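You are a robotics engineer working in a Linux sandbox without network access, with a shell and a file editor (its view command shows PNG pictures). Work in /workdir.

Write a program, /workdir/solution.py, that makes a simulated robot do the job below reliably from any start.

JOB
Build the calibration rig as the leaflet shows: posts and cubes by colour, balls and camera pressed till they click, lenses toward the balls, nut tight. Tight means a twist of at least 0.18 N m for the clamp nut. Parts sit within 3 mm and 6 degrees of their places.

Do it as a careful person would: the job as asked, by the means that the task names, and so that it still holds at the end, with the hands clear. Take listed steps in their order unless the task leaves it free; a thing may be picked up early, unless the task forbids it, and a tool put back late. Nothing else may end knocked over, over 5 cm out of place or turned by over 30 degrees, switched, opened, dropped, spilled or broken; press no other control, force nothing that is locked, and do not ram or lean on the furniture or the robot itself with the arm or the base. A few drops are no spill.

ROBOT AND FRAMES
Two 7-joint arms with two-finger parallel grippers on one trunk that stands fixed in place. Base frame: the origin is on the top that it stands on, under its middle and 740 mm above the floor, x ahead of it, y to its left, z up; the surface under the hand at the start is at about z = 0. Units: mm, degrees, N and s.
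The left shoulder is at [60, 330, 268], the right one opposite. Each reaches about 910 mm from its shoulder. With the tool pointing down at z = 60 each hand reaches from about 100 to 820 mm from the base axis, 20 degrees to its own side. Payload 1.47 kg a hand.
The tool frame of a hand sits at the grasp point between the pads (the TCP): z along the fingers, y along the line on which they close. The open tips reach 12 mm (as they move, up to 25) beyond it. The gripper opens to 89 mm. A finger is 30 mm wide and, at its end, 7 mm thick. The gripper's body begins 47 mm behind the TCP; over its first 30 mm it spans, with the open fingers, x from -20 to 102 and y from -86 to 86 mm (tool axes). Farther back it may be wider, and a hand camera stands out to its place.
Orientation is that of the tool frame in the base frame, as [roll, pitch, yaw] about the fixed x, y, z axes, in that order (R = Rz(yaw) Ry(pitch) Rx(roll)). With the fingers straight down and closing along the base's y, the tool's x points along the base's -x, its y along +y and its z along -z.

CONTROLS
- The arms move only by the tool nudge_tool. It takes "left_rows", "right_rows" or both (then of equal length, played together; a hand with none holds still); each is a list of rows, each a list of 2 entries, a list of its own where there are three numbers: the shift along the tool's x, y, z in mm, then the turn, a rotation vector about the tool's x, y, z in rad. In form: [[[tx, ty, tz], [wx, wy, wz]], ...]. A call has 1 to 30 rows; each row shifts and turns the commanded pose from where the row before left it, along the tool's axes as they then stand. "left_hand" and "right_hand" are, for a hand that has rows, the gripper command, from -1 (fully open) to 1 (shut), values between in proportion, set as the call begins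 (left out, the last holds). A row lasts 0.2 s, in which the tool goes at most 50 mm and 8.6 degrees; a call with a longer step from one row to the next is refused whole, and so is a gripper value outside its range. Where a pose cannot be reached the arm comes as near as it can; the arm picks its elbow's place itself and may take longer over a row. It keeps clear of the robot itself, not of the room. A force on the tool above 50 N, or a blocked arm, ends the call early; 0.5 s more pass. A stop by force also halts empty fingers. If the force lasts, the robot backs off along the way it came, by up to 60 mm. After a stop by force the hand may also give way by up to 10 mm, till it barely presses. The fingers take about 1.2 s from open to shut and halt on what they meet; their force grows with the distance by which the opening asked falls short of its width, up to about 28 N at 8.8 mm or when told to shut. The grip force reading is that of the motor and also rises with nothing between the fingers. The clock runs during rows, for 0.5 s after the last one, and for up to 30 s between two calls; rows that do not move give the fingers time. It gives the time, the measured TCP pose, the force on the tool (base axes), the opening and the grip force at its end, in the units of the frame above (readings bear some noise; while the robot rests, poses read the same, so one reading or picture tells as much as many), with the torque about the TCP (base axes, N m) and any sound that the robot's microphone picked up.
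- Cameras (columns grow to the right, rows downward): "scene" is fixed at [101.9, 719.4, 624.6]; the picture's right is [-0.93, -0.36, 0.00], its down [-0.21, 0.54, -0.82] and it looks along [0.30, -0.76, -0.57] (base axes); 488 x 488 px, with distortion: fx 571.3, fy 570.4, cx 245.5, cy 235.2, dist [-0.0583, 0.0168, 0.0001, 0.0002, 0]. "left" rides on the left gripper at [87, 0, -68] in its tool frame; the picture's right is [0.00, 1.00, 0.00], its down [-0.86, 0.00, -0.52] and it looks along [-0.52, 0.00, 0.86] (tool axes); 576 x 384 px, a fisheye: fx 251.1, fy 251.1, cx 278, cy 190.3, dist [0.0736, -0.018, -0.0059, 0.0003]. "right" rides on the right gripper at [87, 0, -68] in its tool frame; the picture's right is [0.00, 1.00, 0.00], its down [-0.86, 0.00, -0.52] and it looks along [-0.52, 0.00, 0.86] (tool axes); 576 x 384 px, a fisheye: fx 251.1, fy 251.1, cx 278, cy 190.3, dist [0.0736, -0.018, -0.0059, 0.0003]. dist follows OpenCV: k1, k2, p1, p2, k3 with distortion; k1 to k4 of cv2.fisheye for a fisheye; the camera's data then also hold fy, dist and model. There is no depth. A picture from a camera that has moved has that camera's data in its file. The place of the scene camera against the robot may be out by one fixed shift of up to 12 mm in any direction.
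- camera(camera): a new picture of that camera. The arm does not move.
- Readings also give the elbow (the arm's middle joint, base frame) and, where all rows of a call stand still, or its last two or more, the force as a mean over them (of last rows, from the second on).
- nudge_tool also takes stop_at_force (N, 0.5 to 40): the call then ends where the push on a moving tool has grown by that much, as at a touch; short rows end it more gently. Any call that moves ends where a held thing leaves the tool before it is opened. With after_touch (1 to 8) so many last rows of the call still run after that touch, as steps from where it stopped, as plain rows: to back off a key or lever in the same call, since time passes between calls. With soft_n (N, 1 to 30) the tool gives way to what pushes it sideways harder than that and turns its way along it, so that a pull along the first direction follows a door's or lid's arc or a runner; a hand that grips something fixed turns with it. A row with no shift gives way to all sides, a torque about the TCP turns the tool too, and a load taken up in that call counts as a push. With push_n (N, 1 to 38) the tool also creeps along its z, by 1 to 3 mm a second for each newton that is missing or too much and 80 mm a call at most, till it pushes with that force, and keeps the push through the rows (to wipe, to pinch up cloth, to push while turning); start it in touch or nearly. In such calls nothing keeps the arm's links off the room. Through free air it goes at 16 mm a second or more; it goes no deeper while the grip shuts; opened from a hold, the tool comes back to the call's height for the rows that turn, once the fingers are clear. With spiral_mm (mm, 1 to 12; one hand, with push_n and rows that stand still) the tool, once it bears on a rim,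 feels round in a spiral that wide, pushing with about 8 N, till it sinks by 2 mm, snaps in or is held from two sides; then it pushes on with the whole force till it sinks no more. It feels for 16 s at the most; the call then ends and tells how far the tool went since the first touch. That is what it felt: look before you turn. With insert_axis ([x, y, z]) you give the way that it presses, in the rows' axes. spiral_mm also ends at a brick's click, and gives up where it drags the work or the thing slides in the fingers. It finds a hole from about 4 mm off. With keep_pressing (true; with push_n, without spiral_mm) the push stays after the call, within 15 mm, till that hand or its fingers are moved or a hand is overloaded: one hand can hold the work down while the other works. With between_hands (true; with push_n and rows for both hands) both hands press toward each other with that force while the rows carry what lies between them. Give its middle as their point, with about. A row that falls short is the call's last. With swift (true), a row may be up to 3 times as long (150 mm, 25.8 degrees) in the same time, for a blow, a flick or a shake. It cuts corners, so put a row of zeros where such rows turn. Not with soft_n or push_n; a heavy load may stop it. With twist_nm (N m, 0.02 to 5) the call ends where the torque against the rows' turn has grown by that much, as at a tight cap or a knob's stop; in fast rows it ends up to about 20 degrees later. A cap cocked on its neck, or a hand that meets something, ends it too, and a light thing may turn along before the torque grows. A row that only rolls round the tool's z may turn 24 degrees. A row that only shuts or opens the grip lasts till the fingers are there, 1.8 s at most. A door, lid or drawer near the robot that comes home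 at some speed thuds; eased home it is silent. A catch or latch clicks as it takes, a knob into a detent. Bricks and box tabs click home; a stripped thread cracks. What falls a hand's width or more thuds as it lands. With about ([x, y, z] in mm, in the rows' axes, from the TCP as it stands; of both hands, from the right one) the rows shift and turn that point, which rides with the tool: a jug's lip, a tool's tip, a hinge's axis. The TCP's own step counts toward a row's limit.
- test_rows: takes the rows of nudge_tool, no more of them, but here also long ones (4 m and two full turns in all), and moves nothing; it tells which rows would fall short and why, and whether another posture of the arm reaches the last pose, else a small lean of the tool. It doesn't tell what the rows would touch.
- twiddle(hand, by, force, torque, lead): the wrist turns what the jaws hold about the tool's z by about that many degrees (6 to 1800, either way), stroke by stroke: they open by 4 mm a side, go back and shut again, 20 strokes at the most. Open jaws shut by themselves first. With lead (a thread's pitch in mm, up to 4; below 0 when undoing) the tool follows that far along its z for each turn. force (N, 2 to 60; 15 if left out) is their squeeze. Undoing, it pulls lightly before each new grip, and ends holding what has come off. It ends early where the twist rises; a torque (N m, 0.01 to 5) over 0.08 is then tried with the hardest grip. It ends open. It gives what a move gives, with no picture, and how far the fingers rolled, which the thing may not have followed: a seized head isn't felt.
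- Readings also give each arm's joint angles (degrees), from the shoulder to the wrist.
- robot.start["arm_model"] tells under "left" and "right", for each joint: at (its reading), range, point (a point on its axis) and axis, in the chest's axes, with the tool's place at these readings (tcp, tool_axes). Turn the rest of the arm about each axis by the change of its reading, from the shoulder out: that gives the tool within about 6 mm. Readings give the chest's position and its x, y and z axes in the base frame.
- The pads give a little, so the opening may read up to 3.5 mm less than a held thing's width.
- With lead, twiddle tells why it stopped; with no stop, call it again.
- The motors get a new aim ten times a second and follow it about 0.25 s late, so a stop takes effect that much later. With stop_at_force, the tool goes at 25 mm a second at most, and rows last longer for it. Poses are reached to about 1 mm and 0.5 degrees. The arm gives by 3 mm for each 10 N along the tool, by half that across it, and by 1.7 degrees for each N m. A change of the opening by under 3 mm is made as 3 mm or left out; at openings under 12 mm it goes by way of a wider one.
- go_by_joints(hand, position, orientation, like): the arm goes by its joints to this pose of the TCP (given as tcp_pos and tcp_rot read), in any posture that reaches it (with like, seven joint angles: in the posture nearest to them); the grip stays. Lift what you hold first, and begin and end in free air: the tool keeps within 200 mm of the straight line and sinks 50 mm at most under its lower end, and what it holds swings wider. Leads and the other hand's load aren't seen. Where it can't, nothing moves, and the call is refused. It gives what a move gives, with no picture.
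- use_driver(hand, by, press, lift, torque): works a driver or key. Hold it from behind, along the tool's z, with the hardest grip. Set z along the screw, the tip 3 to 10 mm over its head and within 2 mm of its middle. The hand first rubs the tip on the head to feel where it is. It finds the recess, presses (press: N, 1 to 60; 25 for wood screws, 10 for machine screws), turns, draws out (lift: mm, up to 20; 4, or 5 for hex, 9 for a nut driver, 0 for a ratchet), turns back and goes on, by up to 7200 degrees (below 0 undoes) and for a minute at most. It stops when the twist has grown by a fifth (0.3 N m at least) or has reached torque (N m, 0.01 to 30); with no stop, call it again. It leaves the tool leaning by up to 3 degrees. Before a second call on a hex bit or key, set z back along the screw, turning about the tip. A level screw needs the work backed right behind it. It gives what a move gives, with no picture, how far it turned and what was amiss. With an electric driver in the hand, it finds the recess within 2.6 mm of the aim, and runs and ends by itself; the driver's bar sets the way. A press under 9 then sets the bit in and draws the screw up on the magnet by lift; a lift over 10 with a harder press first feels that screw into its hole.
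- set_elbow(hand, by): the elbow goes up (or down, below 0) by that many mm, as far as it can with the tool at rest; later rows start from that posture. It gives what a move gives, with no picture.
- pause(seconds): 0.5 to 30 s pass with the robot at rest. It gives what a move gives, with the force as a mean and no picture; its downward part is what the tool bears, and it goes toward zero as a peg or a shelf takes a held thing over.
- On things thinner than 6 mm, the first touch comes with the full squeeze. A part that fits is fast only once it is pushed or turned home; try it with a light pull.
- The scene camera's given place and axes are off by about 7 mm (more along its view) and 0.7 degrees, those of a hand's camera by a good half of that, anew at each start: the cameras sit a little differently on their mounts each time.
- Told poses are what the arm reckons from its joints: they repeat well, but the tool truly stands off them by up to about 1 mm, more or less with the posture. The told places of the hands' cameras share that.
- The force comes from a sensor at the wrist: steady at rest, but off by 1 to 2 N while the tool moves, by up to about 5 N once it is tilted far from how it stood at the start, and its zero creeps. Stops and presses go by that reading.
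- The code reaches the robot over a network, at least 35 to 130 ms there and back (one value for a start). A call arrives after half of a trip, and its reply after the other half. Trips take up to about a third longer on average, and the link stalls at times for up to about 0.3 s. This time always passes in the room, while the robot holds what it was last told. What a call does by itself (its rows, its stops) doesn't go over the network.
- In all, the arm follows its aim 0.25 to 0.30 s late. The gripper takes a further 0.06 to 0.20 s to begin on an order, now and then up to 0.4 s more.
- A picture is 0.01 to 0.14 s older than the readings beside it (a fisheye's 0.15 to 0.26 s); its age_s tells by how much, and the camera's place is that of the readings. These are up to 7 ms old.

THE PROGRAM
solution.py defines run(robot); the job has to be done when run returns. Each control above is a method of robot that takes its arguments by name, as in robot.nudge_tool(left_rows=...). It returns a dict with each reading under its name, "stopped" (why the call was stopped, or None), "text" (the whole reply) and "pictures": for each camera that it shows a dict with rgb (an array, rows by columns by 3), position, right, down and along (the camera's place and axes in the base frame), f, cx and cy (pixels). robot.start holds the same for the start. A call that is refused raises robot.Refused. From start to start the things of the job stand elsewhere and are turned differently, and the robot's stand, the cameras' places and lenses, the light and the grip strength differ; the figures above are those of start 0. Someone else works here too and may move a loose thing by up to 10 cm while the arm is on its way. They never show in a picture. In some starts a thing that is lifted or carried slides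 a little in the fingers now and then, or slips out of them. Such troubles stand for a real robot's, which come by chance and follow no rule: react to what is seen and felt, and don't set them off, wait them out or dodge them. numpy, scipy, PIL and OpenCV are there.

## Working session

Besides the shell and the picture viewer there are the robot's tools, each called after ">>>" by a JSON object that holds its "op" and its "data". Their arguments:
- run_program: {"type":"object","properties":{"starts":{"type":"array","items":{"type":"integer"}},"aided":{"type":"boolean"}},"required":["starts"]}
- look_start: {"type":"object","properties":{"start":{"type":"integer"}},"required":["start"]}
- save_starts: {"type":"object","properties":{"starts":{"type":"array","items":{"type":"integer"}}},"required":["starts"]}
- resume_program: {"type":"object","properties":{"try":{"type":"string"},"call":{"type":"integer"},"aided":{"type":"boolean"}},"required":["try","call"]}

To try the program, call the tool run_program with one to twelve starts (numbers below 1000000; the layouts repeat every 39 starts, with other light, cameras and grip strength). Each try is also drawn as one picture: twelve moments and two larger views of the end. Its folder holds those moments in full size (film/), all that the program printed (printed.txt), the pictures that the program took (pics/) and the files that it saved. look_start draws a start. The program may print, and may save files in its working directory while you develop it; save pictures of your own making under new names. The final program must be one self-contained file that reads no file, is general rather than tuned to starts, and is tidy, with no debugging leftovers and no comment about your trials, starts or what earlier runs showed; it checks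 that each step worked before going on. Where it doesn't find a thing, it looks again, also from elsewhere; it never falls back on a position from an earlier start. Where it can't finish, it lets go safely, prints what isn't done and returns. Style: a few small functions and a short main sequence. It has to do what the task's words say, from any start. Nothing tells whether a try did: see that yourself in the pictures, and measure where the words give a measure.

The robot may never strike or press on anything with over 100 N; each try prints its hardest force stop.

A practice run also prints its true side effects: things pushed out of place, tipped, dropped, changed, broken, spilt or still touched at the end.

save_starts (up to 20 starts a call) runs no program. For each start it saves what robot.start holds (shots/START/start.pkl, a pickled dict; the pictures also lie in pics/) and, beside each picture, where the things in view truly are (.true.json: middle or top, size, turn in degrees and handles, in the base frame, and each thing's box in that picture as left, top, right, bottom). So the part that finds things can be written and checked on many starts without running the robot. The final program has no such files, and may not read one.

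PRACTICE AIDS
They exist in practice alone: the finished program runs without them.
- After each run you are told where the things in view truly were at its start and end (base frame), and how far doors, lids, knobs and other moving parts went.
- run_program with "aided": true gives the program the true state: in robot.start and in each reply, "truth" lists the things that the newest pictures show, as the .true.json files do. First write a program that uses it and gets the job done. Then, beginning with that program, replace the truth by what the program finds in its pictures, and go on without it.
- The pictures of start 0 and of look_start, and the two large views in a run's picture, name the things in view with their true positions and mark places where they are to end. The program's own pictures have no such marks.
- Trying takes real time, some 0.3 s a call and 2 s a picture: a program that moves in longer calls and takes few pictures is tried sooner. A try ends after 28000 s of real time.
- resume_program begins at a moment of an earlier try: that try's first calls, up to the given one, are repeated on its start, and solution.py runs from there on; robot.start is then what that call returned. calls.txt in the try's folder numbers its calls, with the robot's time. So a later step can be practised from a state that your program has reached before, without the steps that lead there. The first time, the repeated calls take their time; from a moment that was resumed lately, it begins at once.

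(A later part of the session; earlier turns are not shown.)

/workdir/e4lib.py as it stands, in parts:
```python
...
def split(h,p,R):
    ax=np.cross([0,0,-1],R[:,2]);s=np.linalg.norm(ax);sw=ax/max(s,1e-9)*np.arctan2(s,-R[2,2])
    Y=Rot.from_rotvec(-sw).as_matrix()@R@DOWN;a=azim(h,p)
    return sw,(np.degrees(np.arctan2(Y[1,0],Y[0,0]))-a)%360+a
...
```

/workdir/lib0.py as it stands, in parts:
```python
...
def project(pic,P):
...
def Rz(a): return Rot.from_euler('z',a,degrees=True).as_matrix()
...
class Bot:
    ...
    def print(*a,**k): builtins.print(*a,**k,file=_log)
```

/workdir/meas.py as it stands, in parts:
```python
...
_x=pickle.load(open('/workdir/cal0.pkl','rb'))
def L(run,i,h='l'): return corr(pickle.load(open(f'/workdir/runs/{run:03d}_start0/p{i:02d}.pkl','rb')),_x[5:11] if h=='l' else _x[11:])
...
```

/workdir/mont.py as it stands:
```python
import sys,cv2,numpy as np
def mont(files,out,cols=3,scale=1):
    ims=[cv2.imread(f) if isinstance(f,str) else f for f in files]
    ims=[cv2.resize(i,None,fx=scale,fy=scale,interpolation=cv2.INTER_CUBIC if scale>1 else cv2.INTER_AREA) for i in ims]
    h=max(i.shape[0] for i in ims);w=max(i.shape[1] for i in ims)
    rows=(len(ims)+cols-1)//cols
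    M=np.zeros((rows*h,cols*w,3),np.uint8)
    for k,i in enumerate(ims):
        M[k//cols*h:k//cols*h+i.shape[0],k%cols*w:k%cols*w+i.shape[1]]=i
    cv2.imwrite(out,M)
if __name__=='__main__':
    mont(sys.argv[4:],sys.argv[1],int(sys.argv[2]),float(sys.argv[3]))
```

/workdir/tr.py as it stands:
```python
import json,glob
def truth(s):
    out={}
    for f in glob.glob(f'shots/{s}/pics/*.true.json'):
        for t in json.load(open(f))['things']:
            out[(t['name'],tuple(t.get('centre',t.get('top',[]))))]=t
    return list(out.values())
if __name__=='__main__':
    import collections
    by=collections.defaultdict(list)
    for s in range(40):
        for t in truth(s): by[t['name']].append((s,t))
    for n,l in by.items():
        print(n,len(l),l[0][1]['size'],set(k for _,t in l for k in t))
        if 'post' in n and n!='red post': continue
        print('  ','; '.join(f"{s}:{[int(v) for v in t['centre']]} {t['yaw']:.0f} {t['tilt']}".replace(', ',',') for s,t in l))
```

View /workdir/tmp/a.png

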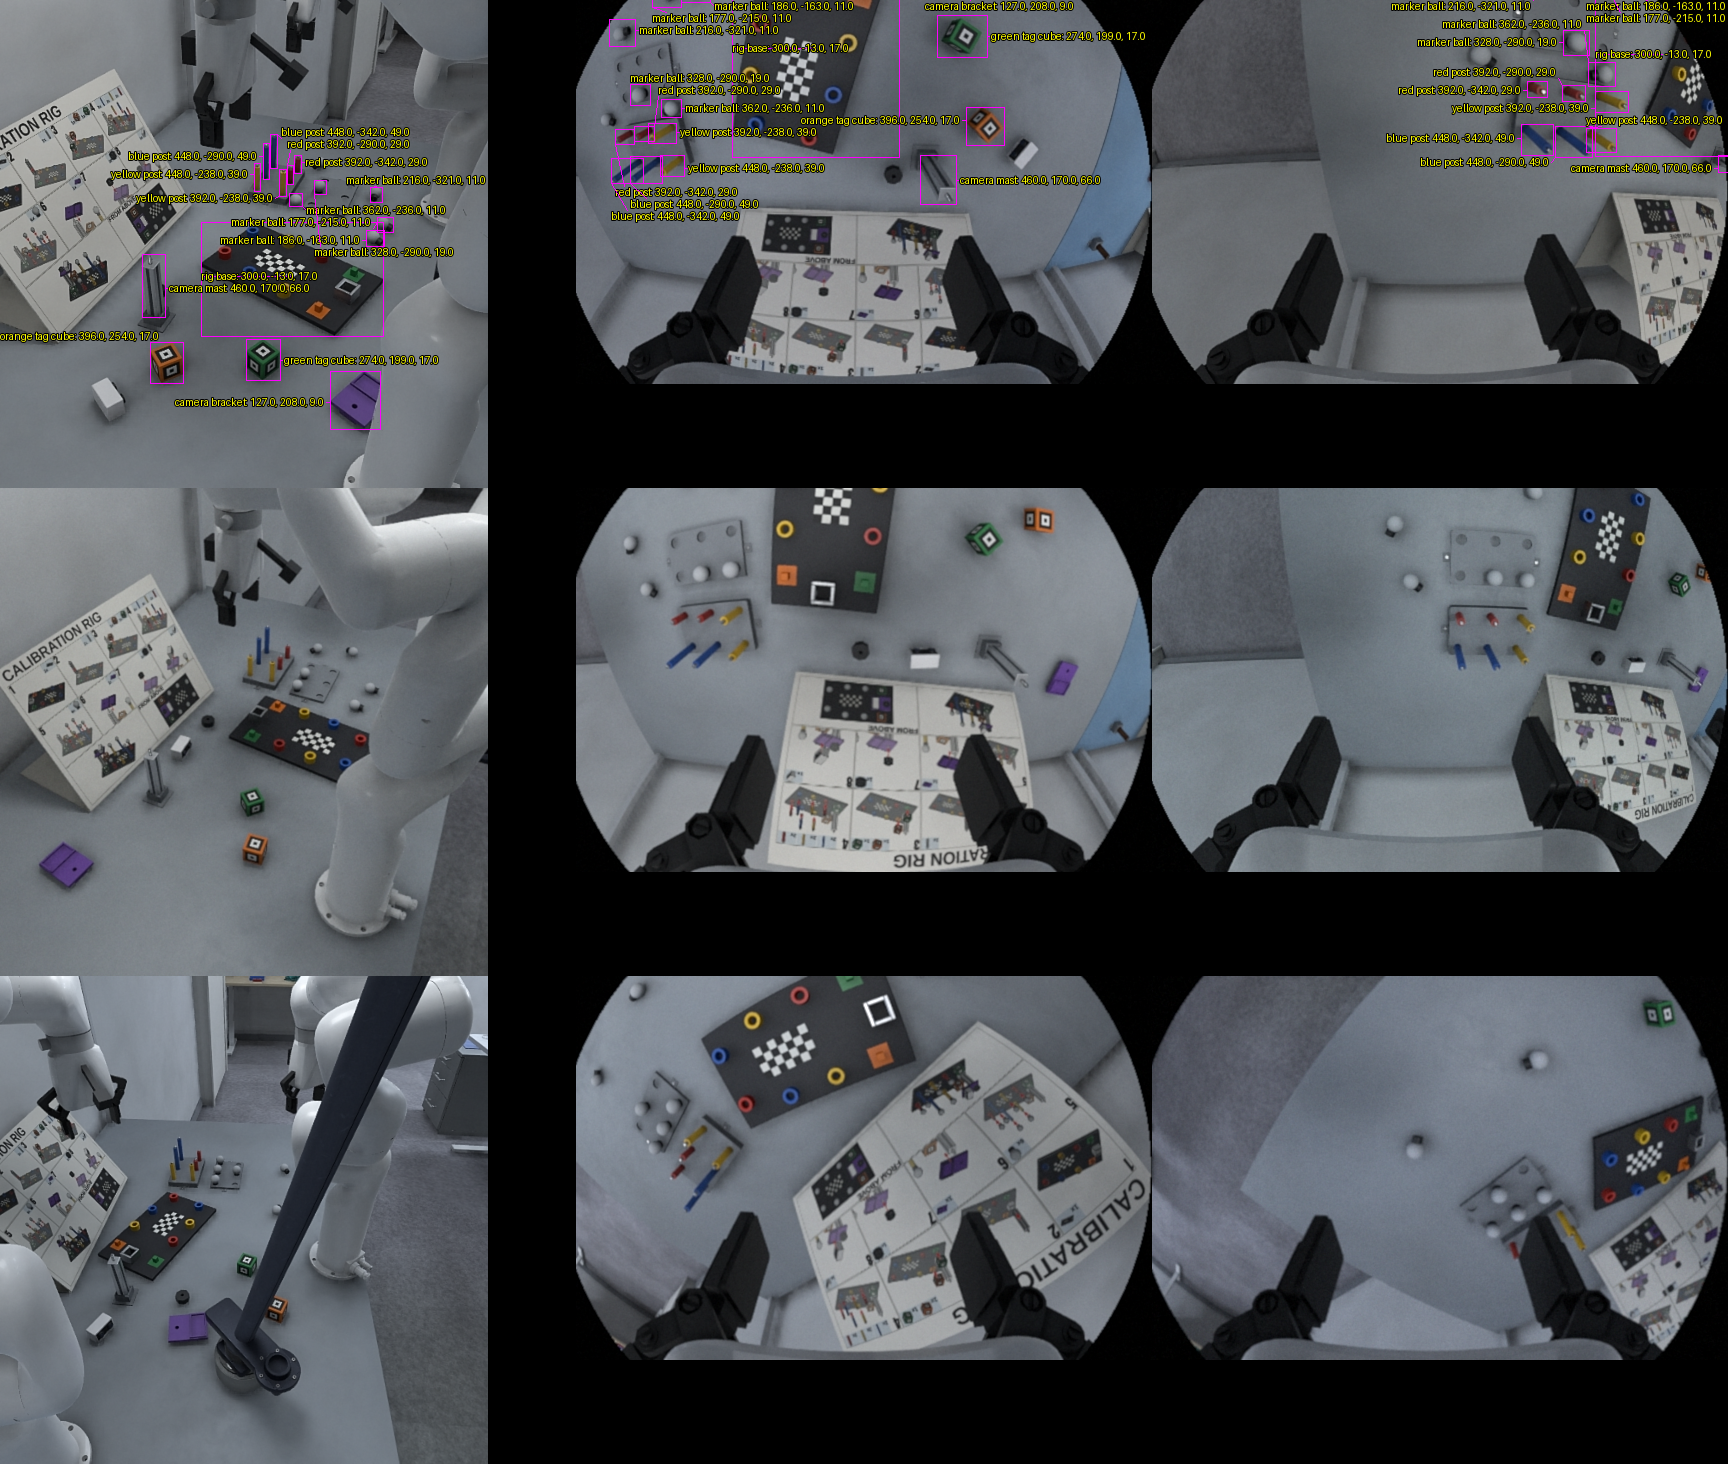

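```bash
cd /workdir && cat > c1.py <<'E'
from meas import *
from tr import truth
import collections
H=collections.defaultdict(list)
ims=[]
for s in range(40):
    st=pickle.load(open(f'shots/{s}/start.pkl','rb'))
    if s<40 and s%2==0: print(s,st['left_tcp_pos'],st['left_tcp_rot'][2],st['right_tcp_pos'],st['right_tcp_rot'][2],np.round(st['pictures']['scene']['position']))
    ims.append(st['pictures']['left']['rgb'][::-1,::-1,::-1].copy())
    for h in ('left','right'):
        p=st['pictures'][h];rgb=p['rgb'].astype(np.float32)
        ref=np.median(rgb[:230,80:480].reshape(-1,3),0)
        n=rgb/ref
        hsv=cv2.cvtColor(n.astype(np.float32),cv2.COLOR_RGB2HSV)
        g=rgb.mean(2); H['ref'].append([*ref]); H['noise'].append([np.median(np.abs(g-cv2.blur(g,(3,3)))[:230,80:480])/ref.mean()*100,0,0])
        def add(name,P):
            u,v=project(p,np.array(P,float))
            if 60<u<500 and 3<v<225: H[name].append(hsv[int(round(v)),int(round(u))]*[1,100,100])
        for t in truth(s):
            c=np.array(t['centre'],float);u,v=project(p,c).round().astype(int)
            if not(70<u<490 and 14<v<220): continue
            if 'post' in t['name'] or 'cube' in t['name'] or 'bracket' in t['name']:
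                k=5 if 'post' in t['name'] else 12
                w=hsv[v-k:v+k+1,u-k:u+k+1].reshape(-1,3); w=w[np.argsort(-w[:,1]*w[:,2])[:len(w)//4]]
                w[:,0]=(w[:,0]+40)%360-40
                H[t['name']].append(np.median(w,0)*[1,100,100])
            if t['name']=='rig base':
                for nm,q in dict(plate=(-55,0,12),opad=(-90,56,14),gpad=(-90,-56,14)).items(): add(nm,Rz(t['yaw'])@q+c*[1,1,0])
            if 'ball' in t['name'] or 'mast' in t['name']: add(t['name'],c)
for k,v in H.items(): print(k,len(v),np.percentile(v,[2,50,98],axis=0).T.round(1).tolist())
mont(ims[:36],'tmp/a.png',6,0.5)
E
python c1.py
```

```text
0 [387.9, 55.7, 295.8] -179.9 [439.4, -466.8, 263.4] -179.9 [102. 719. 625.]
2 [431.8, 167.7, 306.4] -180.0 [364.1, -142.9, 308.3] -179.9 [ -41.  167. 1054.]
4 [376.4, 107.9, 321.7] -179.9 [392.0, -245.0, 335.0] -179.8 [-142. -404.  901.]
6 [462.6, -10.5, 287.6] -180.0 [361.3, -289.8, 323.1] -180.0 [ -15.  -66. 1026.]
8 [402.9, 514.2, 348.4] 180.0 [390.1, 34.4, 298.5] -180.0 [-429. -314.  628.]
10 [347.1, 180.5, 348.8] 179.9 [369.3, -130.2, 314.1] 180.0 [-235. -374.  774.]
12 [457.9, 65.3, 263.5] 180.0 [371.1, -277.8, 321.6] 179.8 [-148. -410.  817.]
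14 [352.0, 171.0, 327.8] -179.9 [402.9, -227.5, 273.9] -180.0 [-307. -355.  814.]
16 [382.9, 80.8, 314.2] -180.0 [384.6, -257.3, 298.1] -180.0 [ -21. -396.  935.]
18 [377.1, 105.9, 342.2] -180.0 [379.2, -264.9, 337.0] -179.9 [ 53. 859. 621.]
20 [447.5, 118.4, 278.9] -179.9 [394.9, -242.4, 300.5] 179.9 [  71.  -52. 1026.]
22 [388.4, -54.2, 300.7] -179.9 [389.2, -537.4, 348.6] -180.0 [-120.  -33. 1047.]
24 [389.3, -43.6, 321.8] 180.0 [378.5, -527.6, 349.2] -180.0 [ -85. -677.  838.]
26 [463.1, -12.3, 283.8] -180.0 [422.9, -491.1, 287.5] 180.0 [ -52. 1023.  653.]
28 [443.7, 129.0, 287.8] 179.9 [392.9, -243.7, 318.9] -179.9 [-181. -438.  810.]
30 [442.6, 136.5, 261.1] 180.0 [380.1, -264.1, 313.8] 180.0 [-15. 686. 600.]
32 [382.9, 80.4, 336.0] 179.9 [367.1, -281.8, 310.1] 180.0 [-115. -538.  819.]
34 [373.9, 117.7, 343.4] -179.9 [411.7, -211.7, 290.8] -180.0 [ 57. 817. 772.]
36 [460.6, 44.6, 249.6] 180.0 [491.8, -387.4, 259.8] -180.0 [-51. 970. 870.]
38 [462.3, -4.9, 296.7] 179.9 [421.0, -483.2, 282.9] 180.0 [  -67. -1054.   912.]
ref 80 [[78.6, 105.0, 131.4], [84.2, 111.0, 138.8], [86.7, 115.0, 147.4]]
noise 80 [[0.3, 0.7, 1.4], [0.0, 0.0, 0.0], [0.0, 0.0, 0.0]]
plate 52 [[2.9, 198.8, 351.4], [0.6, 3.5, 7.5], [32.4, 48.3, 60.9]]
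yellow post 148 [[40.2, 42.3, 43.7], [54.2, 75.5, 81.3], [93.3, 108.6, 141.7]]
blue post 116 [[218.8, 220.3, 223.4], [44.2, 64.9, 69.9], [65.6, 82.8, 107.7]]
red post 111 [[1.3, 2.4, 5.8], [33.0, 61.5, 70.8], [68.0, 89.3, 126.1]]
green tag cube 17 [[128.4, 130.9, 132.1], [36.1, 42.4, 47.5], [81.8, 86.5, 102.1]]
orange tag cube 10 [[22.4, 23.0, 23.7], [67.4, 70.1, 74.8], [123.3, 139.8, 153.4]]
camera mast 39 [[14.1, 208.2, 314.9], [0.7, 2.5, 12.6], [34.3, 80.4, 92.6]]
marker ball 151 [[3.4, 29.6, 355.6], [0.9, 3.0, 6.2], [52.0, 131.2, 155.3]]
opad 45 [[19.5, 22.3, 24.2], [63.5, 79.4, 96.6], [94.5, 139.0, 193.6]]
gpad 43 [[123.9, 130.8, 136.4], [31.3, 49.0, 78.9], [41.3, 80.6, 121.4]]
camera bracket 31 [[268.4, 270.1, 273.6], [39.8, 46.7, 51.7], [83.7, 106.9, 121.5]]
```

View /workdir/tmp/a.png

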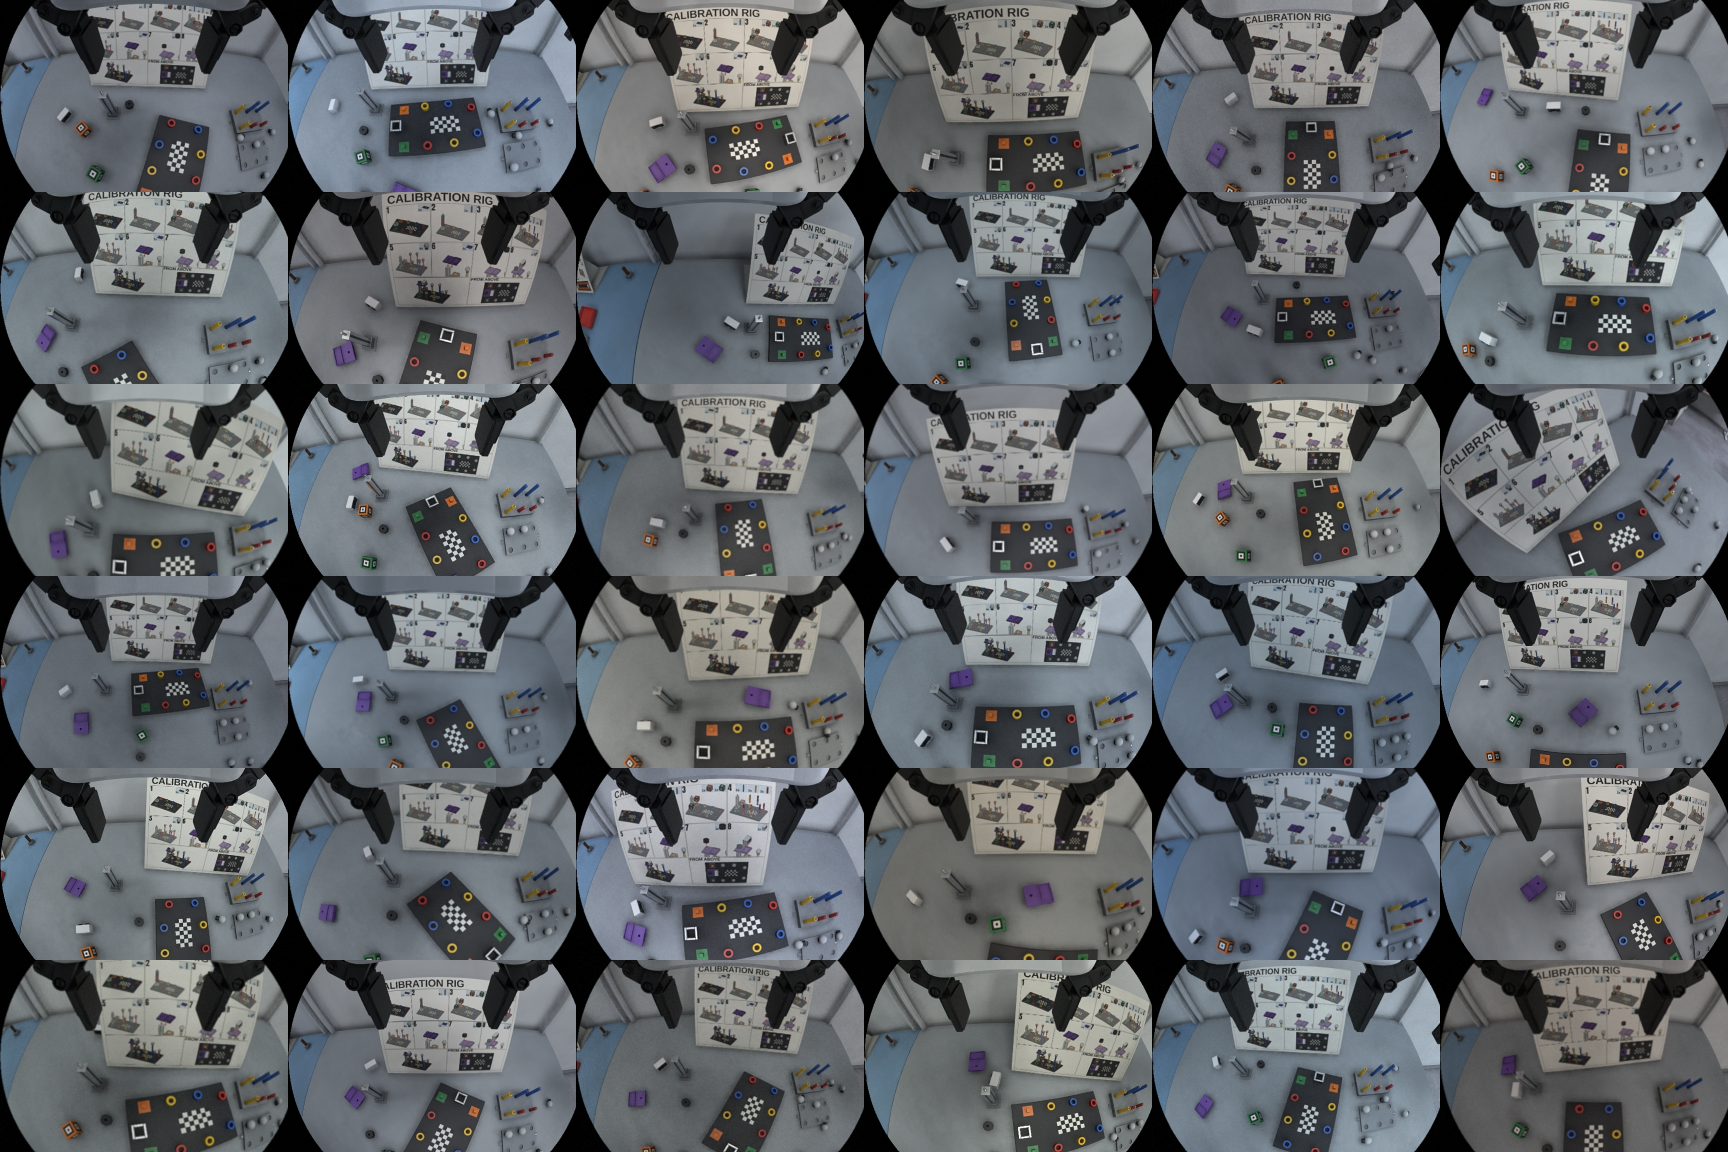

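```bash
cd /workdir && cat > c2.py <<'E'
from meas import *
import glob
ims=[]
for run,idx in ((5,[0,3,6,9,12,20,22,24]),(9,[1,3,5,7])):
    for i in idx:
        p=L(run,i);g=p['rgb'][:240,90:480].mean(2)
        print(run,i,np.percentile(g,[10,30,50,70,90,97]).round(),p['position'].round())
        ims.append(p['rgb'][...,::-1].copy())
mont(ims,'tmp/a.png',4,0.75)
E
python c2.py; ls runs/012_start0/pics | wc -l; wc -l runs/012_start0/calls.txt; grep -h travel runs/009*/log.txt | cut -c1-150 | head -8
```

```text
5 0 [ 35.  50.  97. 114. 125. 128.] [254.  -9. 266.]
5 3 [ 38.  65. 108. 124. 131. 133.] [426. -11. 266.]
5 6 [ 42.  57.  90. 108. 123. 145.] [ 336. -111.  225.]
5 9 [ 34.  46.  53.  86. 131. 158.] [299. -85. 156.]
5 12 [ 32.  53.  95. 109. 119. 122.] [263. -57. 273.]
5 20 [ 77. 105. 122. 132. 142. 148.] [ 420. -204.  195.]
5 22 [ 58.  86.  99. 118. 128. 130.] [ 507. -291.  196.]
5 24 [ 67.  92. 100. 107. 117. 123.] [ 301. -263.  126.]
9 1 [ 49.  60.  87. 110. 141. 148.] [172. -64. 205.]
9 3 [ 61.  87. 103. 120. 130. 135.] [ 395. -203.  125.]
9 5 [ 31.  42.  47.  52. 103. 190.] [263.  26. 133.]
9 7 [ 37.  49.  54.  81. 139. 180.] [329.   6. 160.]
30
178 runs/012_start0/calls.txt
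travel [18.7, -5.3, 3.1, 127.7, 0.4, 57.8, -68.5] t 3.0 [460.0, 169.7, 199.2] [179.8, 0.1, -90.1] F [-0.1, -0.1, 0.0] M [0.01, -0.01, 0.01] w 45.4 g 0
travel [39.0, -26.3, 25.1, 144.4, 12.4, 60.0, -50.8] t 14.0 [197.6, 18.7, 201.0] [-179.8, -0.1, -106.4] F [0.1, 0.7, -0.5] M [-0.1, 0.02, 0.0] w 20.2 
travel [14.0, -43.2, -22.6, 146.6, -15.8, 75.2, -88.8] t 26.8 [329.8, 400.9, 250.2] [179.7, 0.0, -90.1] F [0.4, -0.1, 0.3] M [0.01, 0.06, 0.01] w 40.0
travel [-9.8, -22.6, 16.5, 150.1, 7.6, 51.7, -89.2] t 34.8 [391.4, -290.5, 160.5] [179.8, 0.3, 89.9] F [0.4, 0.0, 0.3] M [0.0, 0.06, 0.0] w 35.3 g 0.1
travel [10.6, -27.8, 41.0, 148.9, 22.2, 55.0, -54.8] t 45.6 [261.4, -62.1, 160.3] [-179.8, -0.1, 89.7] F [0.3, 0.0, -0.1] M [0.0, 0.04, -0.01] w 11.9 
travel [-6.0, -20.5, 21.1, 148.0, 9.4, 51.6, -82.0] t 66.2 [391.3, -237.7, 159.6] [-179.9, -0.1, 90.0] F [0.2, 0.0, 0.3] M [0.01, 0.04, 0.0] w 34.9 g 
travel [4.4, -18.7, 37.7, 144.1, 14.4, 51.5, -58.6] t 76.5 [327.6, -80.7, 158.9] [179.8, -0.1, 90.0] F [0.2, 0.1, -0.3] M [-0.01, 0.05, 0.0] w 11.9 g 
travel [-8.8, -10.2, 14.5, 139.4, 3.1, 50.4, -86.5] t 90.1 [448.9, -289.8, 160.1] [180.0, 0.1, 90.0] F [0.3, 0.2, 0.0] M [-0.03, 0.05, 0.0] w 34.9 g 0
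```

View /workdir/tmp/a.png

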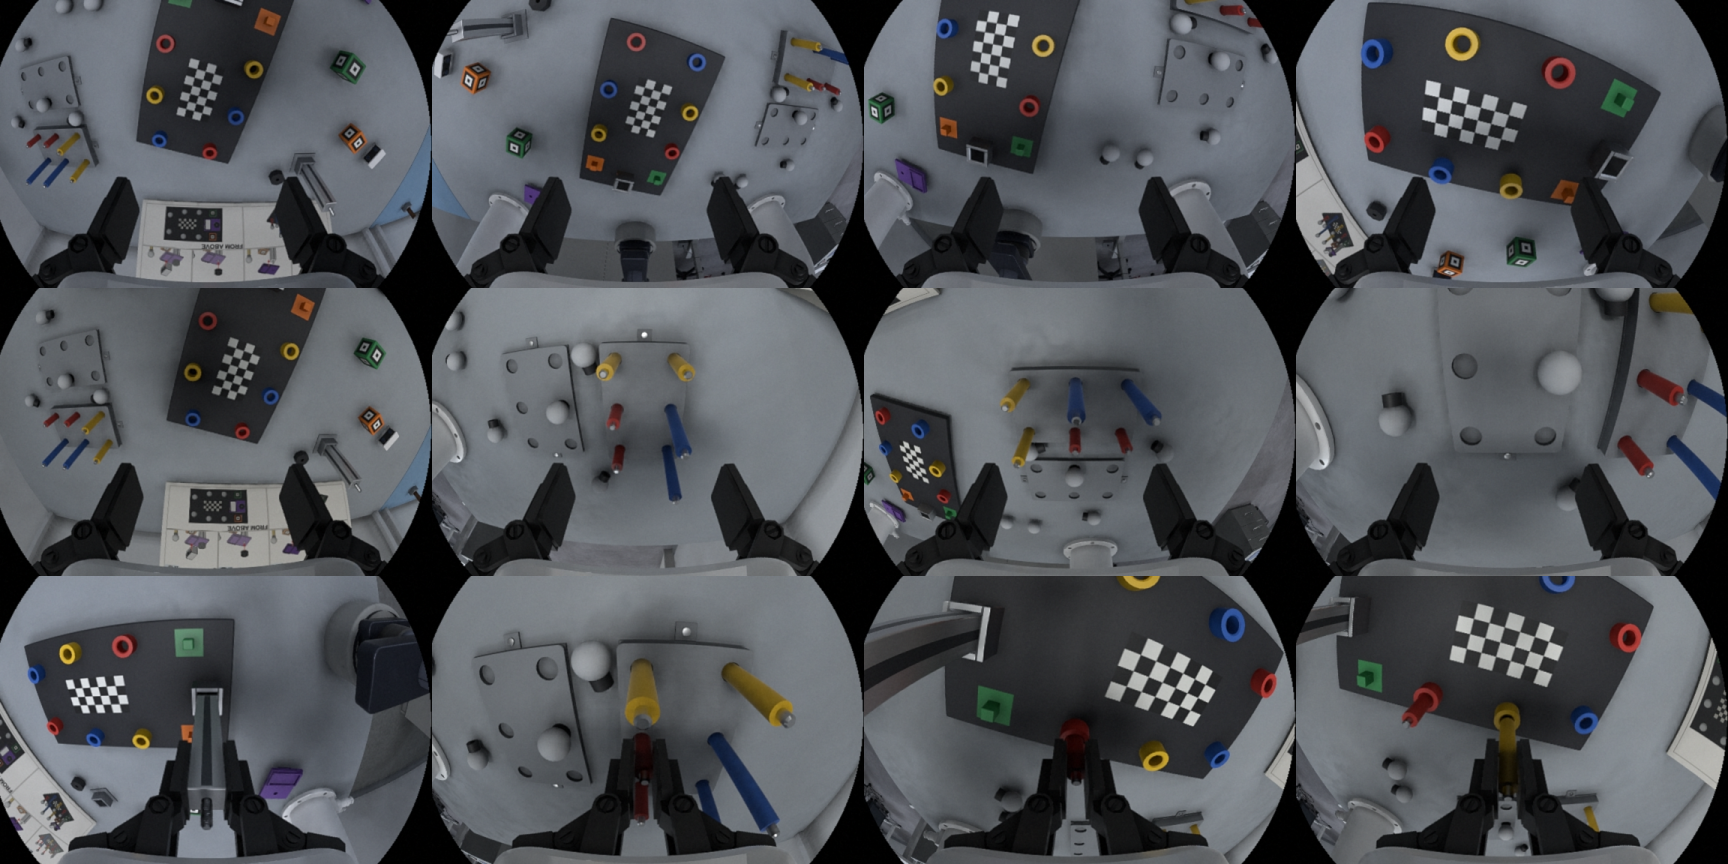

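```bash
mkdir -p /workdir/src && cd /workdir && cat > src/a_shapes.py <<'E'
"""Builds the calibration rig: mast, cubes, posts, balls, bracket, nut, camera.

Parts are found by matching their shapes to the pictures of the hand cameras. Grips are chosen
against a height map of the bench. Lengths are mm, angles degrees, poses 4 x 4 matrices.
"""
from dataclasses import dataclass
from functools import cached_property, lru_cache
from itertools import product

import cv2
import numpy as np
from scipy.ndimage import map_coordinates, maximum_filter1d
from scipy.spatial import ConvexHull, cKDTree
from scipy.spatial.transform import Rotation


# ---------------------------------------------------------------- geometry

UP = np.array([0.0, 0.0, 1.0])


def pose(x=0, y=0, z=0, yaw=0, pitch=0, roll=0):
    frame = np.eye(4)
    frame[:3, :3] = Rotation.from_euler("xyz", [roll, pitch, yaw], degrees=True).as_matrix()
    frame[:3, 3] = x, y, z
    return frame


def motion(steps):
    """The poses for rows of three shifts and a rotation vector."""
    steps = np.asarray(steps, float)
    frames = np.tile(np.eye(4), steps.shape[:-1] + (1, 1))
    frames[..., :3, :3] = Rotation.from_rotvec(steps[..., 3:], degrees=True).as_matrix()
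    frames[..., :3, 3] = steps[..., :3]
    return frames


def carry(frames, points):
    return np.asarray(points, float) @ np.swapaxes(frames[..., :3, :3], -1, -2) + frames[..., None, :3, 3]


def dot(a, b):
    return (a * b).sum(-1)


def norm(vectors):
    return np.linalg.norm(vectors, axis=-1)


def unit(vectors):
    return vectors / (norm(vectors)[..., None] + 1e-9)


def across(vectors, axes):
    """The direction of what is left of the vectors at right angles to the axes."""
    return unit(vectors - axes * dot(vectors, axes)[..., None])


def angle(a, b):
    return np.degrees(np.arccos(np.clip(dot(unit(a), unit(b)), -1, 1)))


def directions(count):
    height = np.linspace(-1, 1, 2 * count + 1)[1::2]
    turn, ring = 2.39996 * np.arange(count), np.sqrt(1 - height ** 2)
    return np.stack([ring * np.cos(turn), ring * np.sin(turn), height], 1)


# ---------------------------------------------------------------- shapes

HUES = dict(red=2, orange=23, yellow=42, green=131, blue=220, purple=270)
COLOURS = [*HUES, "dark", "grey", "white", "any"]
SIGHTS = cKDTree(directions(240))


@dataclass
class Solid:
    """A convex piece of one colour."""
    corners: np.ndarray
    colour: str = "any"

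    def at(self, frame):
        return Solid(carry(frame, self.corners), self.colour)

    @cached_property
    def hull(self):
        return ConvexHull(self.corners)

    @cached_property
    def planes(self):
        return np.unique(self.hull.equations.round(5), axis=0)

    def hides(self, points, eye):
        rate = (eye - points) @ self.planes[:, :3].T + 1e-9
        crossing = -(points @ self.planes[:, :3].T + self.planes[:, 3] + 0.02) / rate
        return np.where(rate < 0, crossing, 0).max(1) < np.where(rate > 0, crossing, 1).min(1)

    def edge_samples(self, spacing):
        """Rows of point, direction and the normals of the faces on either side."""
        normals = self.hull.equations[:, :3]
        for (face, k), other in np.ndenumerate(self.hull.neighbors):
            a, b = self.corners[np.delete(self.hull.simplices[face], k)]
            if face < other and normals[face] @ normals[other] < 0.99999 and norm(b - a) > 0.8:
                for t in np.linspace(0, 1, 2 * int(norm(b - a) / spacing + 1) + 1)[1::2]:
                    yield [*a + t * (b - a), *unit(b - a), *normals[face], *normals[other], -1]

    def face_samples(self, spacing):
        random = np.random.default_rng(0)
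        faces = self.corners[self.hull.simplices]
        area = norm(np.cross(faces[:, 1] - faces[:, 0], faces[:, 2] - faces[:, 0]))
        for face in random.choice(len(faces), int(4 * area.sum() ** 0.5 / spacing), p=area / area.sum()):
            normal = self.hull.equations[face, :3]
            yield [*random.dirichlet([2, 2, 2]) @ faces[face], 0, 0, 0, *normal, *normal, COLOURS.index(self.colour)]


def box(x, y, z, colour="any"):
    """A block; each side is given by its two ends or by half its length."""
    return Solid(np.array(list(product(*[(-s, s) if np.isscalar(s) else s for s in (x, y, z)])), float), colour)


def rod(radius, z, colour="any", sides=20):
    turns = np.arange(sides) * 2 * np.pi / sides
    return Solid(np.array([(radius * np.cos(t), radius * np.sin(t), end) for t in turns for end in z]), colour)


class Shape:
    """Convex pieces, with sample points on their edges and faces."""

    def __init__(self, solids, spacing=3.0, middle=None):
        self.solids = solids
        self.corners = np.vstack([solid.corners for solid in solids])
        self.middle = np.array(middle or (self.corners.min(0) + self.corners.max(0)) / 2)
        self.radius = norm(self.corners - self.middle).max()
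        rows = np.array([row for s in solids for row in (*s.edge_samples(spacing), *s.face_samples(spacing))])
        self.points, self.along, self.colour = rows[:, :3], rows[:, 3:6], rows[:, 12].astype(int)
        self.normals = rows[:, 6:9], rows[:, 9:12]

    def centre(self, frames):
        return carry(frames, [self.middle])[..., 0, :]

    def moved(self, frames, steps, axes=np.eye(3)):
        """The frames after steps about the shape's middle, given in these axes."""
        shift = motion(np.concatenate([steps[..., :3] @ axes.T, steps[..., 3:] @ axes.T], -1))
        result = shift @ frames
        result[..., :3, 3] += self.centre(frames) + shift[..., :3, 3] - self.centre(result)
        return result

    def visible(self, eye):
        """The samples that show from there; of a round surface's edges, the outline only."""
        first, second = [dot(eye - self.points, normal) > 0 for normal in self.normals]
        smooth = (dot(*self.normals) > 0.8) & (self.colour < 0)
        shown = np.flatnonzero(np.where(smooth, first ^ second, first | second))
        for solid in self.solids:
            shown = shown[~solid.hides(self.points[shown], eye)]
        return shown

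    @cached_property
    def aspects(self):
        """For each line of sight, a fixed number of edge samples and of face samples."""
        shown = [self.visible(self.middle + (200 + 2 * self.radius) * sight) for sight in SIGHTS.data]
        edges, faces = [[s[(self.colour[s] < 0) == is_edge] for s in shown] for is_edge in (True, False)]
        return [np.array([s[np.arange(count) * len(s) // count] for s in samples])
                for samples, count in ((edges, 64), (faces, 32))]


SOCKETS = dict(red=[(113, 40), (-25, -58)], yellow=[(-25, 58), (45, -58)], blue=[(45, 58), (113, -40)])
PEGS = dict(orange=(-90, 56), green=(-90, -56))
POST_LENGTH = dict(red=46, yellow=66, blue=86)
MAST_X, PLATE_TOP = -108, 12


def base_shape():
    solids = [box(135, 80, (0, 12), "dark")]
    solids += [s.at(pose(MAST_X)) for s in (box(15, 15, (12, 34), "grey"), box(10.3, 10.3, (33.9, 34.1), "dark"))]
    solids += [box(6, 6, (11.9, 12.3), "white").at(pose(12 * i - 8, 12 * j - 18))
               for i in range(7) for j in range(4) if (i + j) % 2 == 0]
    for colour, places in SOCKETS.items():
        solids += [s.at(pose(*xy)) for xy in places for s in (rod(11.1, (12, 24), colour), rod(6.3, (23.9, 24.1)))]
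    for colour, xy in PEGS.items():
        solids += [s.at(pose(*xy)) for s in (box(14.2, 14.2, (11.9, 12.3), colour), box(5, 5, (12, 24), colour))]
    return Shape(solids, 5.0)


def leaflet_shape():
    marks = [box(210, (0, 300), (-0.5, 0), "white"), box((42, 158), (11, 79), (-0.1, 0.2), "dark")]
    return Shape([solid.at(pose(z=5, yaw=-90, roll=60)) for solid in marks], 8.0, (25, 0, 48))


def mast_shape():
    stripes = [box((9.9, 10.2), 3, (2, 108), "dark").at(pose(yaw=yaw)) for yaw in range(0, 360, 90)]
    return Shape([box(10, 10, (0, 110), "grey"), rod(3, (110, 126), "grey", 12), *stripes])


def post_shape(colour):
    length = POST_LENGTH[colour]
    return Shape([rod(6, (0, length), colour), rod(3, (length, length + 6), sides=12)])


def ball_shape():
    return Shape([Solid(12.1 * directions(200) + 20 * UP, "white"), rod(7, (0, 12), "dark", 14)], middle=(0, 0, 20))


def cube_shape(colour):
    tag = [box(12.2, 12.2, (16.9, 17.1), "dark"), box(7.5, 7.5, (17, 17.2), "white"), box(2.8, 2.8, (17, 17.3), "dark")]
    faces = [pose(z=17)] + [pose(z=17, yaw=yaw, pitch=90) for yaw in range(0, 360, 90)]
    return Shape([box(17, 17, (0, 34), colour), box(5.3, 5.3, (-0.1, 0.1)), *[s.at(f) for f in faces for s in tag]])


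def bracket_shape():
    return Shape([box((-16, 58), 28, (8, 14), "purple"), box(13.5, 13.5, (0, 8), "purple"), rod(3.5, (13.9, 14.1), "dark"),
                  box((24.5, 55.5), 26.5, (14, 18), "purple"), box((27.5, 52.5), 23.5, (17.9, 18.1), "purple")])


def nut_shape():
    return Shape([rod(14.5, (0, 17), "dark", 8), rod(3, (16.9, 17.1), "dark", 12), rod(6, (-0.1, 0.1), "yellow")])


def camera_shape():
    lenses = [rod(5.5, (12, 16), "dark").at(pose(0, y, 17, pitch=90)) for y in (-11, 11)]
    return Shape([box(12, 23, (0, 30), "white"), box((11.9, 12.3), 20, (8, 26), "dark"), *lenses], middle=(0, 0, 15))


def tip_reach(width):
    """How far the finger tips stand out beyond the TCP at this opening."""
    return np.sqrt(55 ** 2 - (width / 2 - 9) ** 2) - 30


def fingers(width):
    inner, tip = width / 2, tip_reach(width)
    link = Solid(np.vstack([box(9, (inner + 5, inner + 26), (tip - 60, tip - 42)).corners,
                            box(9, (10, 56 + 0.7 * inner), (-80, tip - 68)).corners]))
    finger = [box(15, (inner, inner + 7), (tip - 12, tip)), box(15, (inner, inner + 13), (tip - 62, tip - 12)), link]
    return [solid.at(pose(yaw=yaw)) for yaw in (0, 180) for solid in finger]


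LENS = pose(87, 0, -68, yaw=90, roll=-31.2)
HAND = [box((-20, 28), 52, (-100, -47)), box(38, 52, (-146, -100)), box((-57, -33), 16, (-119, -79)),
        box((73, 108), 14, (-98, -61)), box((38, 85), 14, (-125, -88)), rod(46, (-290, -146), sides=12)]
E
cat > src/b_vision.py <<'E'


# ---------------------------------------------------------------- vision

BINS = 8
ON_TABLE = np.array([1, 1, 0, 0, 0, 1.0])


def ramp(values, zero, one):
    return np.clip((values - zero) / (one - zero), 0, 1)


def spread(image, radius):
    return cv2.dilate(image, cv2.getStructuringElement(cv2.MORPH_ELLIPSE, (2 * radius + 1,) * 2))


class Camera:
    """What a hand camera makes of the bench's grey, and how it sits off its told place."""

    def __init__(self, picture):
        self.grey = np.median(picture["rgb"][:150, 90:480].reshape(-1, 3), 0).astype(np.float32)
        self.mount = np.eye(4)


class View:
    """One picture of a hand camera."""

    def __init__(self, picture, camera, opening):
        self.picture, self.camera, self.maps = picture, camera, {}
        self.told = np.eye(4)
        self.told[:3] = np.transpose([picture[key] for key in ("right", "down", "along", "position")])
        self.rgb = cv2.GaussianBlur(picture["rgb"] / camera.grey, (0, 0), 0.8)
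        self.open = np.zeros(self.rgb.shape[:2], np.uint8)
        cv2.circle(self.open[2:335, 2:-2], (int(picture["cx"]), int(picture["cy"])), 275, 1, -1)
        self.fingers = [solid.at(self.told @ np.linalg.inv(LENS)) for solid in fingers(opening)]
        for solid in self.fingers:
            self.cover(solid.corners)

    def eye(self):
        return (self.told @ self.camera.mount)[:3, 3]

    def project(self, points, change=np.eye(4)):
        frame, lens = self.told @ self.camera.mount @ change, self.picture
        x, y, z = np.moveaxis((points - frame[:3, 3]) @ frame[:3, :3], -1, 0).astype(np.float32)
        aside = np.hypot(x, y) + 1e-6
        tilt = np.minimum(np.arctan2(aside, z), 1.5)
        scale = tilt * np.polyval(np.float32([*lens["dist"][::-1], 1]), tilt * tilt) / aside
        return np.stack([lens["cx"] + lens["f"] * scale * x, lens["cy"] + lens["fy"] * scale * y], -1)

    def cells(self, pixels):
        rows, columns = self.open.shape
        return (np.clip(pixels[..., 1] + 0.5, 0, rows - 1).astype(int),
                np.clip(pixels[..., 0] + 0.5, 0, columns - 1).astype(int))

    def shows(self, points):
        return self.open[self.cells(self.project(points))] > 0

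    def cover(self, points):
        """Leaves the part of the picture that these points span out of all searches."""
        cv2.fillConvexPoly(self.open, cv2.convexHull(self.project(points).astype(np.int32)), 0)
        self.maps.clear()

    @cached_property
    def tone(self):
        return np.log(self.rgb + 0.3)

    @cached_property
    def features(self):
        """Picture layers: edges by their direction, then one for each colour."""
        dx, dy = [cv2.Sobel(self.tone, -1, *order, scale=1 / 8) for order in ((1, 0), (0, 1))]
        strength = np.sqrt((dx * dx + dy * dy).mean(2))
        slope = np.arctan2(2 * dot(dx, dy), dot(dx, dx) - dot(dy, dy)) / 2
        crest = cv2.Canny(*[(1e4 * strength * f(slope)).astype(np.int16) for f in (np.cos, np.sin)], 1, 1, L2gradient=True)
        grain = np.median(strength[self.open > 0])
        edge = (crest > 0) * ramp(strength, 1.5 * grain, 3 * grain + 0.008)
        layers = [edge * ramp(np.cos(2 * slope - 2 * np.pi * k / BINS), 0.45, 0.85) for k in range(BINS)]
        hue, depth, value = cv2.split(cv2.cvtColor(self.rgb, cv2.COLOR_RGB2HSV))
        plain = ramp(depth * value / (value + 0.1), 0.28, 0.15)
        layers += [(1 - plain) * ramp(abs((hue - own + 180) % 360 - 180), 13 + own / 20, 7) for own in HUES.values()]
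        layers += [ramp(value, 0.8, 0.55), plain, plain * ramp(value, 0.4, 1.0), plain * 0 + 1]
        return (np.stack(layers) * 255).astype(np.uint8)

    def evidence(self, slack):
        """What a sample earns at each pixel if it may be that many pixels off; edges in clutter earn less."""
        if slack not in self.maps:
            near = np.stack([spread(layer, slack) for layer in self.features]).astype(np.float32)
            near[:BINS] -= [cv2.blur(layer, (10 * slack + 11,) * 2) * 0.7 + 30 for layer in near[:BINS]]
            near[BINS:] -= 255
            self.maps[slack] = (near * self.open / 2.55).astype(np.int8)
        return self.maps[slack]


def view_score(shape, frames, view, slack):
    """How well the picture agrees with the shape at each frame, and how much of the shape it shows."""
    sight = view.eye() - shape.centre(frames)
    aspect = SIGHTS.query(unit(np.einsum("nij,ni->nj", frames[:, :3, :3], sight)))[1]
    edges, faces = [samples[aspect] for samples in shape.aspects]
    pixels = slack * view.picture["f"] / np.median(norm(sight))
    evidence = view.evidence(int(2 ** np.clip(np.round(np.log2(pixels)), 0, 3)))
    start = view.project(carry(frames, shape.points[edges]))
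    along = view.project(carry(frames, shape.points[edges] + shape.along[edges])) - start
    slope = np.round(np.arctan2(along[..., 0], -along[..., 1]) * BINS / np.pi).astype(int) % BINS
    patches = view.cells(view.project(carry(frames, shape.points[faces])))
    earned = evidence[(slope, *view.cells(start))].mean(1) + evidence[(BINS + shape.colour[faces], *patches)].mean(1)
    return earned / 100, view.open[view.cells(start)].mean(1)


def score(shape, frames, views, slack=0.7):
    earned, shown = np.zeros((2, len(frames)))
    for view in views:
        inside = np.flatnonzero(angle(shape.centre(frames) - view.eye(), view.told[:3, 2]) < 62)
        for batch in np.array_split(inside, len(inside) // 3000 + 1) if len(inside) else ():
            gain, share = view_score(shape, frames[batch], view, slack)
            earned[batch] += gain
            shown[batch] += share
    return earned / np.maximum(shown + 0.15, 0.8)


def leaders(shape, frames, scores, count, apart):
    """The best frames that differ from one another."""
    order = np.argsort(-scores)[:60 * count]
    marks = carry(frames[order], shape.middle + shape.radius * np.eye(3) / 2).reshape(len(order), -1)
    chosen = []
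    while len(order) and len(chosen) < count:
        chosen.append(order[0])
        other = norm(marks - marks[0]) > 2 * apart
        order, marks = order[other], marks[other]
    return frames[chosen]


def search(shape, frames, views, slack, freedom=ON_TABLE, axes=np.eye(3), count=16):
    """Narrows frames that are up to slack off down to the best few, best first."""
    random = np.random.default_rng(0)
    stride = freedom * np.repeat([1, 70 / min(shape.radius, 100)], 3)
    frames = leaders(shape, frames, score(shape, frames, views, slack), count, 2 * slack)
    while slack > 0.7:
        steps = random.uniform(-1, 1, (len(frames) * 40, 6)) * stride * slack
        steps[::40] = 0
        trials = shape.moved(np.repeat(frames, 40, 0), steps, axes)
        slack *= 0.6
        scores = score(shape, trials, views, slack).reshape(-1, 40)
        frames = trials[40 * np.arange(len(frames)) + scores.argmax(1)][np.argsort(-scores.max(1))]
    return frames


def edge_marks(shape, frame, view, reach):
    """The shape's edge points, with their normals in the picture and where along these an edge lies."""
    shown = shape.visible(carry(np.linalg.inv(frame), [view.eye()])[0])
    shown = shown[shape.colour[shown] < 0]
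    for solid in view.fingers:
        shown = shown[~solid.hides(carry(frame, shape.points[shown]), view.eye())]
    start = view.project(carry(frame, shape.points[shown]))
    normal = unit(view.project(carry(frame, shape.points[shown] + shape.along[shown])) - start)[:, ::-1] * (1, -1)
    offsets = np.arange(-reach - 0.75, reach + 1, 0.5)
    line = start[:, None] + normal[:, None] * offsets[:, None].astype(np.float32)
    profile = np.stack([map_coordinates(layer, line.T[::-1], order=1, cval=np.nan).T for layer in cv2.split(view.rgb)], -1)
    rise = np.nan_to_num(norm(np.diff(profile, axis=1)) / (profile.mean((1, 2))[:, None] + 0.3))
    rise = (rise + np.roll(rise, 1, 1) + np.roll(rise, -1, 1)) / 3
    before, here, after, middles = rise[:, :-2], rise[:, 1:-1], rise[:, 2:], offsets[1:-2] + 0.25
    merit = (here > before) * (here >= after) * np.sqrt(ramp(here, 0.01, 0.15)) * np.exp(-(middles / reach) ** 2)
    best = np.arange(len(shown)), merit.argmax(1)
    offset = middles[best[1]] + 0.25 * (before - after)[best] / np.minimum((before + after - 2 * here)[best], -1e-6)
    weight = ramp(merit[best], 0, 0.5)
    return shape.points[shown], normal, dot(start, normal) + np.clip(offset, -reach, reach), weight


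def fit(shape, frame, views, leeway, axes=np.eye(3), reach=3, mount_leeway=np.zeros(6)):
    """Moves the frame, and if allowed the camera's mount, till the shape's edges lie on those seen."""
    scale, values = np.concatenate([leeway, mount_leeway]), np.zeros(12)
    free = np.flatnonzero(scale)

    def misses(trial):
        moved, change = shape.moved(frame, (trial * scale)[:6], axes), motion(((trial - values) * scale)[6:])
        return np.concatenate([dot(view.project(carry(moved, points), change), normal) - edge
                               for view, (points, normal, edge, _) in zip(views, marks)])

    for span in (reach, reach, (reach + 2) // 2, 2, 2):
        marks = [edge_marks(shape, shape.moved(frame, (values * scale)[:6], axes), view, span) for view in views]
        miss = misses(values)
        slopes = np.stack([(misses(values + 0.1 * np.eye(12)[k]) - miss) / 0.1 for k in free], 1)
        step = np.zeros(12)
        for _ in range(4):
            weight = np.concatenate([mark[3] for mark in marks]) / (1 + ((miss + slopes @ step[free]) * 3 / span) ** 2) ** 2
            step[free] = -np.linalg.solve((slopes.T * weight) @ slopes + np.eye(len(free)),
                                          (slopes.T * weight) @ miss + values[free])
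        values += step
        views[0].camera.mount = views[0].camera.mount @ motion((step * scale)[6:])
    return shape.moved(frame, (values * scale)[:6], axes)
E
cat > dev.py <<'E'
import glob,pickle,time,sys
for f in sorted(glob.glob('/workdir/src/[a-y]_*.py')): exec(compile(open(f).read(),f,'exec'))
from mont import mont
np.set_printoptions(precision=2,suppress=True,linewidth=160)
def yaw_of(T): return np.degrees(np.arctan2(T[1,0],T[0,0]))
def desc(T): return '%s ypr %s'%(T[:3,3].round(1),Rotation.from_matrix(T[:3,:3]).as_euler('ZYX',degrees=True).round(1))
def draw(view,items,k=2,crop=None,mask=False):
    im=np.clip(view.picture['rgb']/view.camera.grey*130,0,255)[...,::-1]
    im=(255*(im/255)**.75).astype(np.uint8)
    if mask: im[view.open==0]=im[view.open==0]//2+np.uint8([0,0,70])
    im=cv2.resize(im,None,fx=k,fy=k,interpolation=cv2.INTER_CUBIC)
    for shape,T in items:
        s=shape.visible(carry(np.linalg.inv(T),[view.eye()])[0]);s=s[shape.colour[s]<0]
        for u,v in view.project(carry(T,shape.points[s])): cv2.circle(im,(int((u+.5)*k),int((v+.5)*k)),1 if k>1.5 else 0,(0,255,0),-1)
    if crop is not None:
        P,r=crop;u,v=(view.project(np.array(P,float))*k);im=cv2.getRectSubPix(im,(int(2*r*k),)*2,(float(u),float(v)))
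    return im
E
cat > t1.py <<'E'
from dev import *
ims=[]
cam=Camera(pickle.load(open('shots/0/start.pkl','rb'))['pictures']['left'])
import meas
for run,i,w,h in ((5,0,89,'l'),(9,1,20.2,'l'),(9,3,11.9,'r'),(12,-1,0,'l')):
    if i<0:
        fs=sorted(glob.glob('runs/012_start0/r*.pkl'));ws=[pickle.load(open(f,'rb'))['left_width'] for f in fs];print(ws)
        i=[k for k,w in enumerate(ws) if 45<w<47][0];w=ws[i]
    p=pickle.load(open(f'runs/{run:03d}_start0/p{i:02d}.pkl','rb'))
    cam.mount=motion(meas._x[5:11] if h=='l' else meas._x[11:17])
    v=View(p,cam,w)
    if run==9 and h=='l':
        r=pickle.load(open(f'runs/{run:03d}_start0/r{i:02d}.pkl','rb'));T=pose(*r['left_tcp_pos'],*r['left_tcp_rot'][::-1]);print(np.linalg.inv(T)@v.told*100,LENS*100)
    ims.append(draw(v,[],1.5,mask=True)[250:])
mont(ims,'tmp/a.png',2)
E
python t1.py
```

```text
[[   -0.01   -85.61   -51.69  8618.63]
 [  100.      -0.04     0.03   -11.42]
 [   -0.06   -51.69    85.6  -6745.08]
 [    0.       0.       0.     100.  ]] [[    0.     -85.54   -51.8   8700.  ]
 [  100.       0.       0.       0.  ]
 [   -0.     -51.8     85.54 -6800.  ]
 [    0.       0.       0.     100.  ]]
[56.2, 56.2, 56.2, 26.6, 26.6, 26.6, 41.0, 41.0, 41.0, 41.0, 60.1, 46.1, 46.1, 46.1, 69.8]
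```

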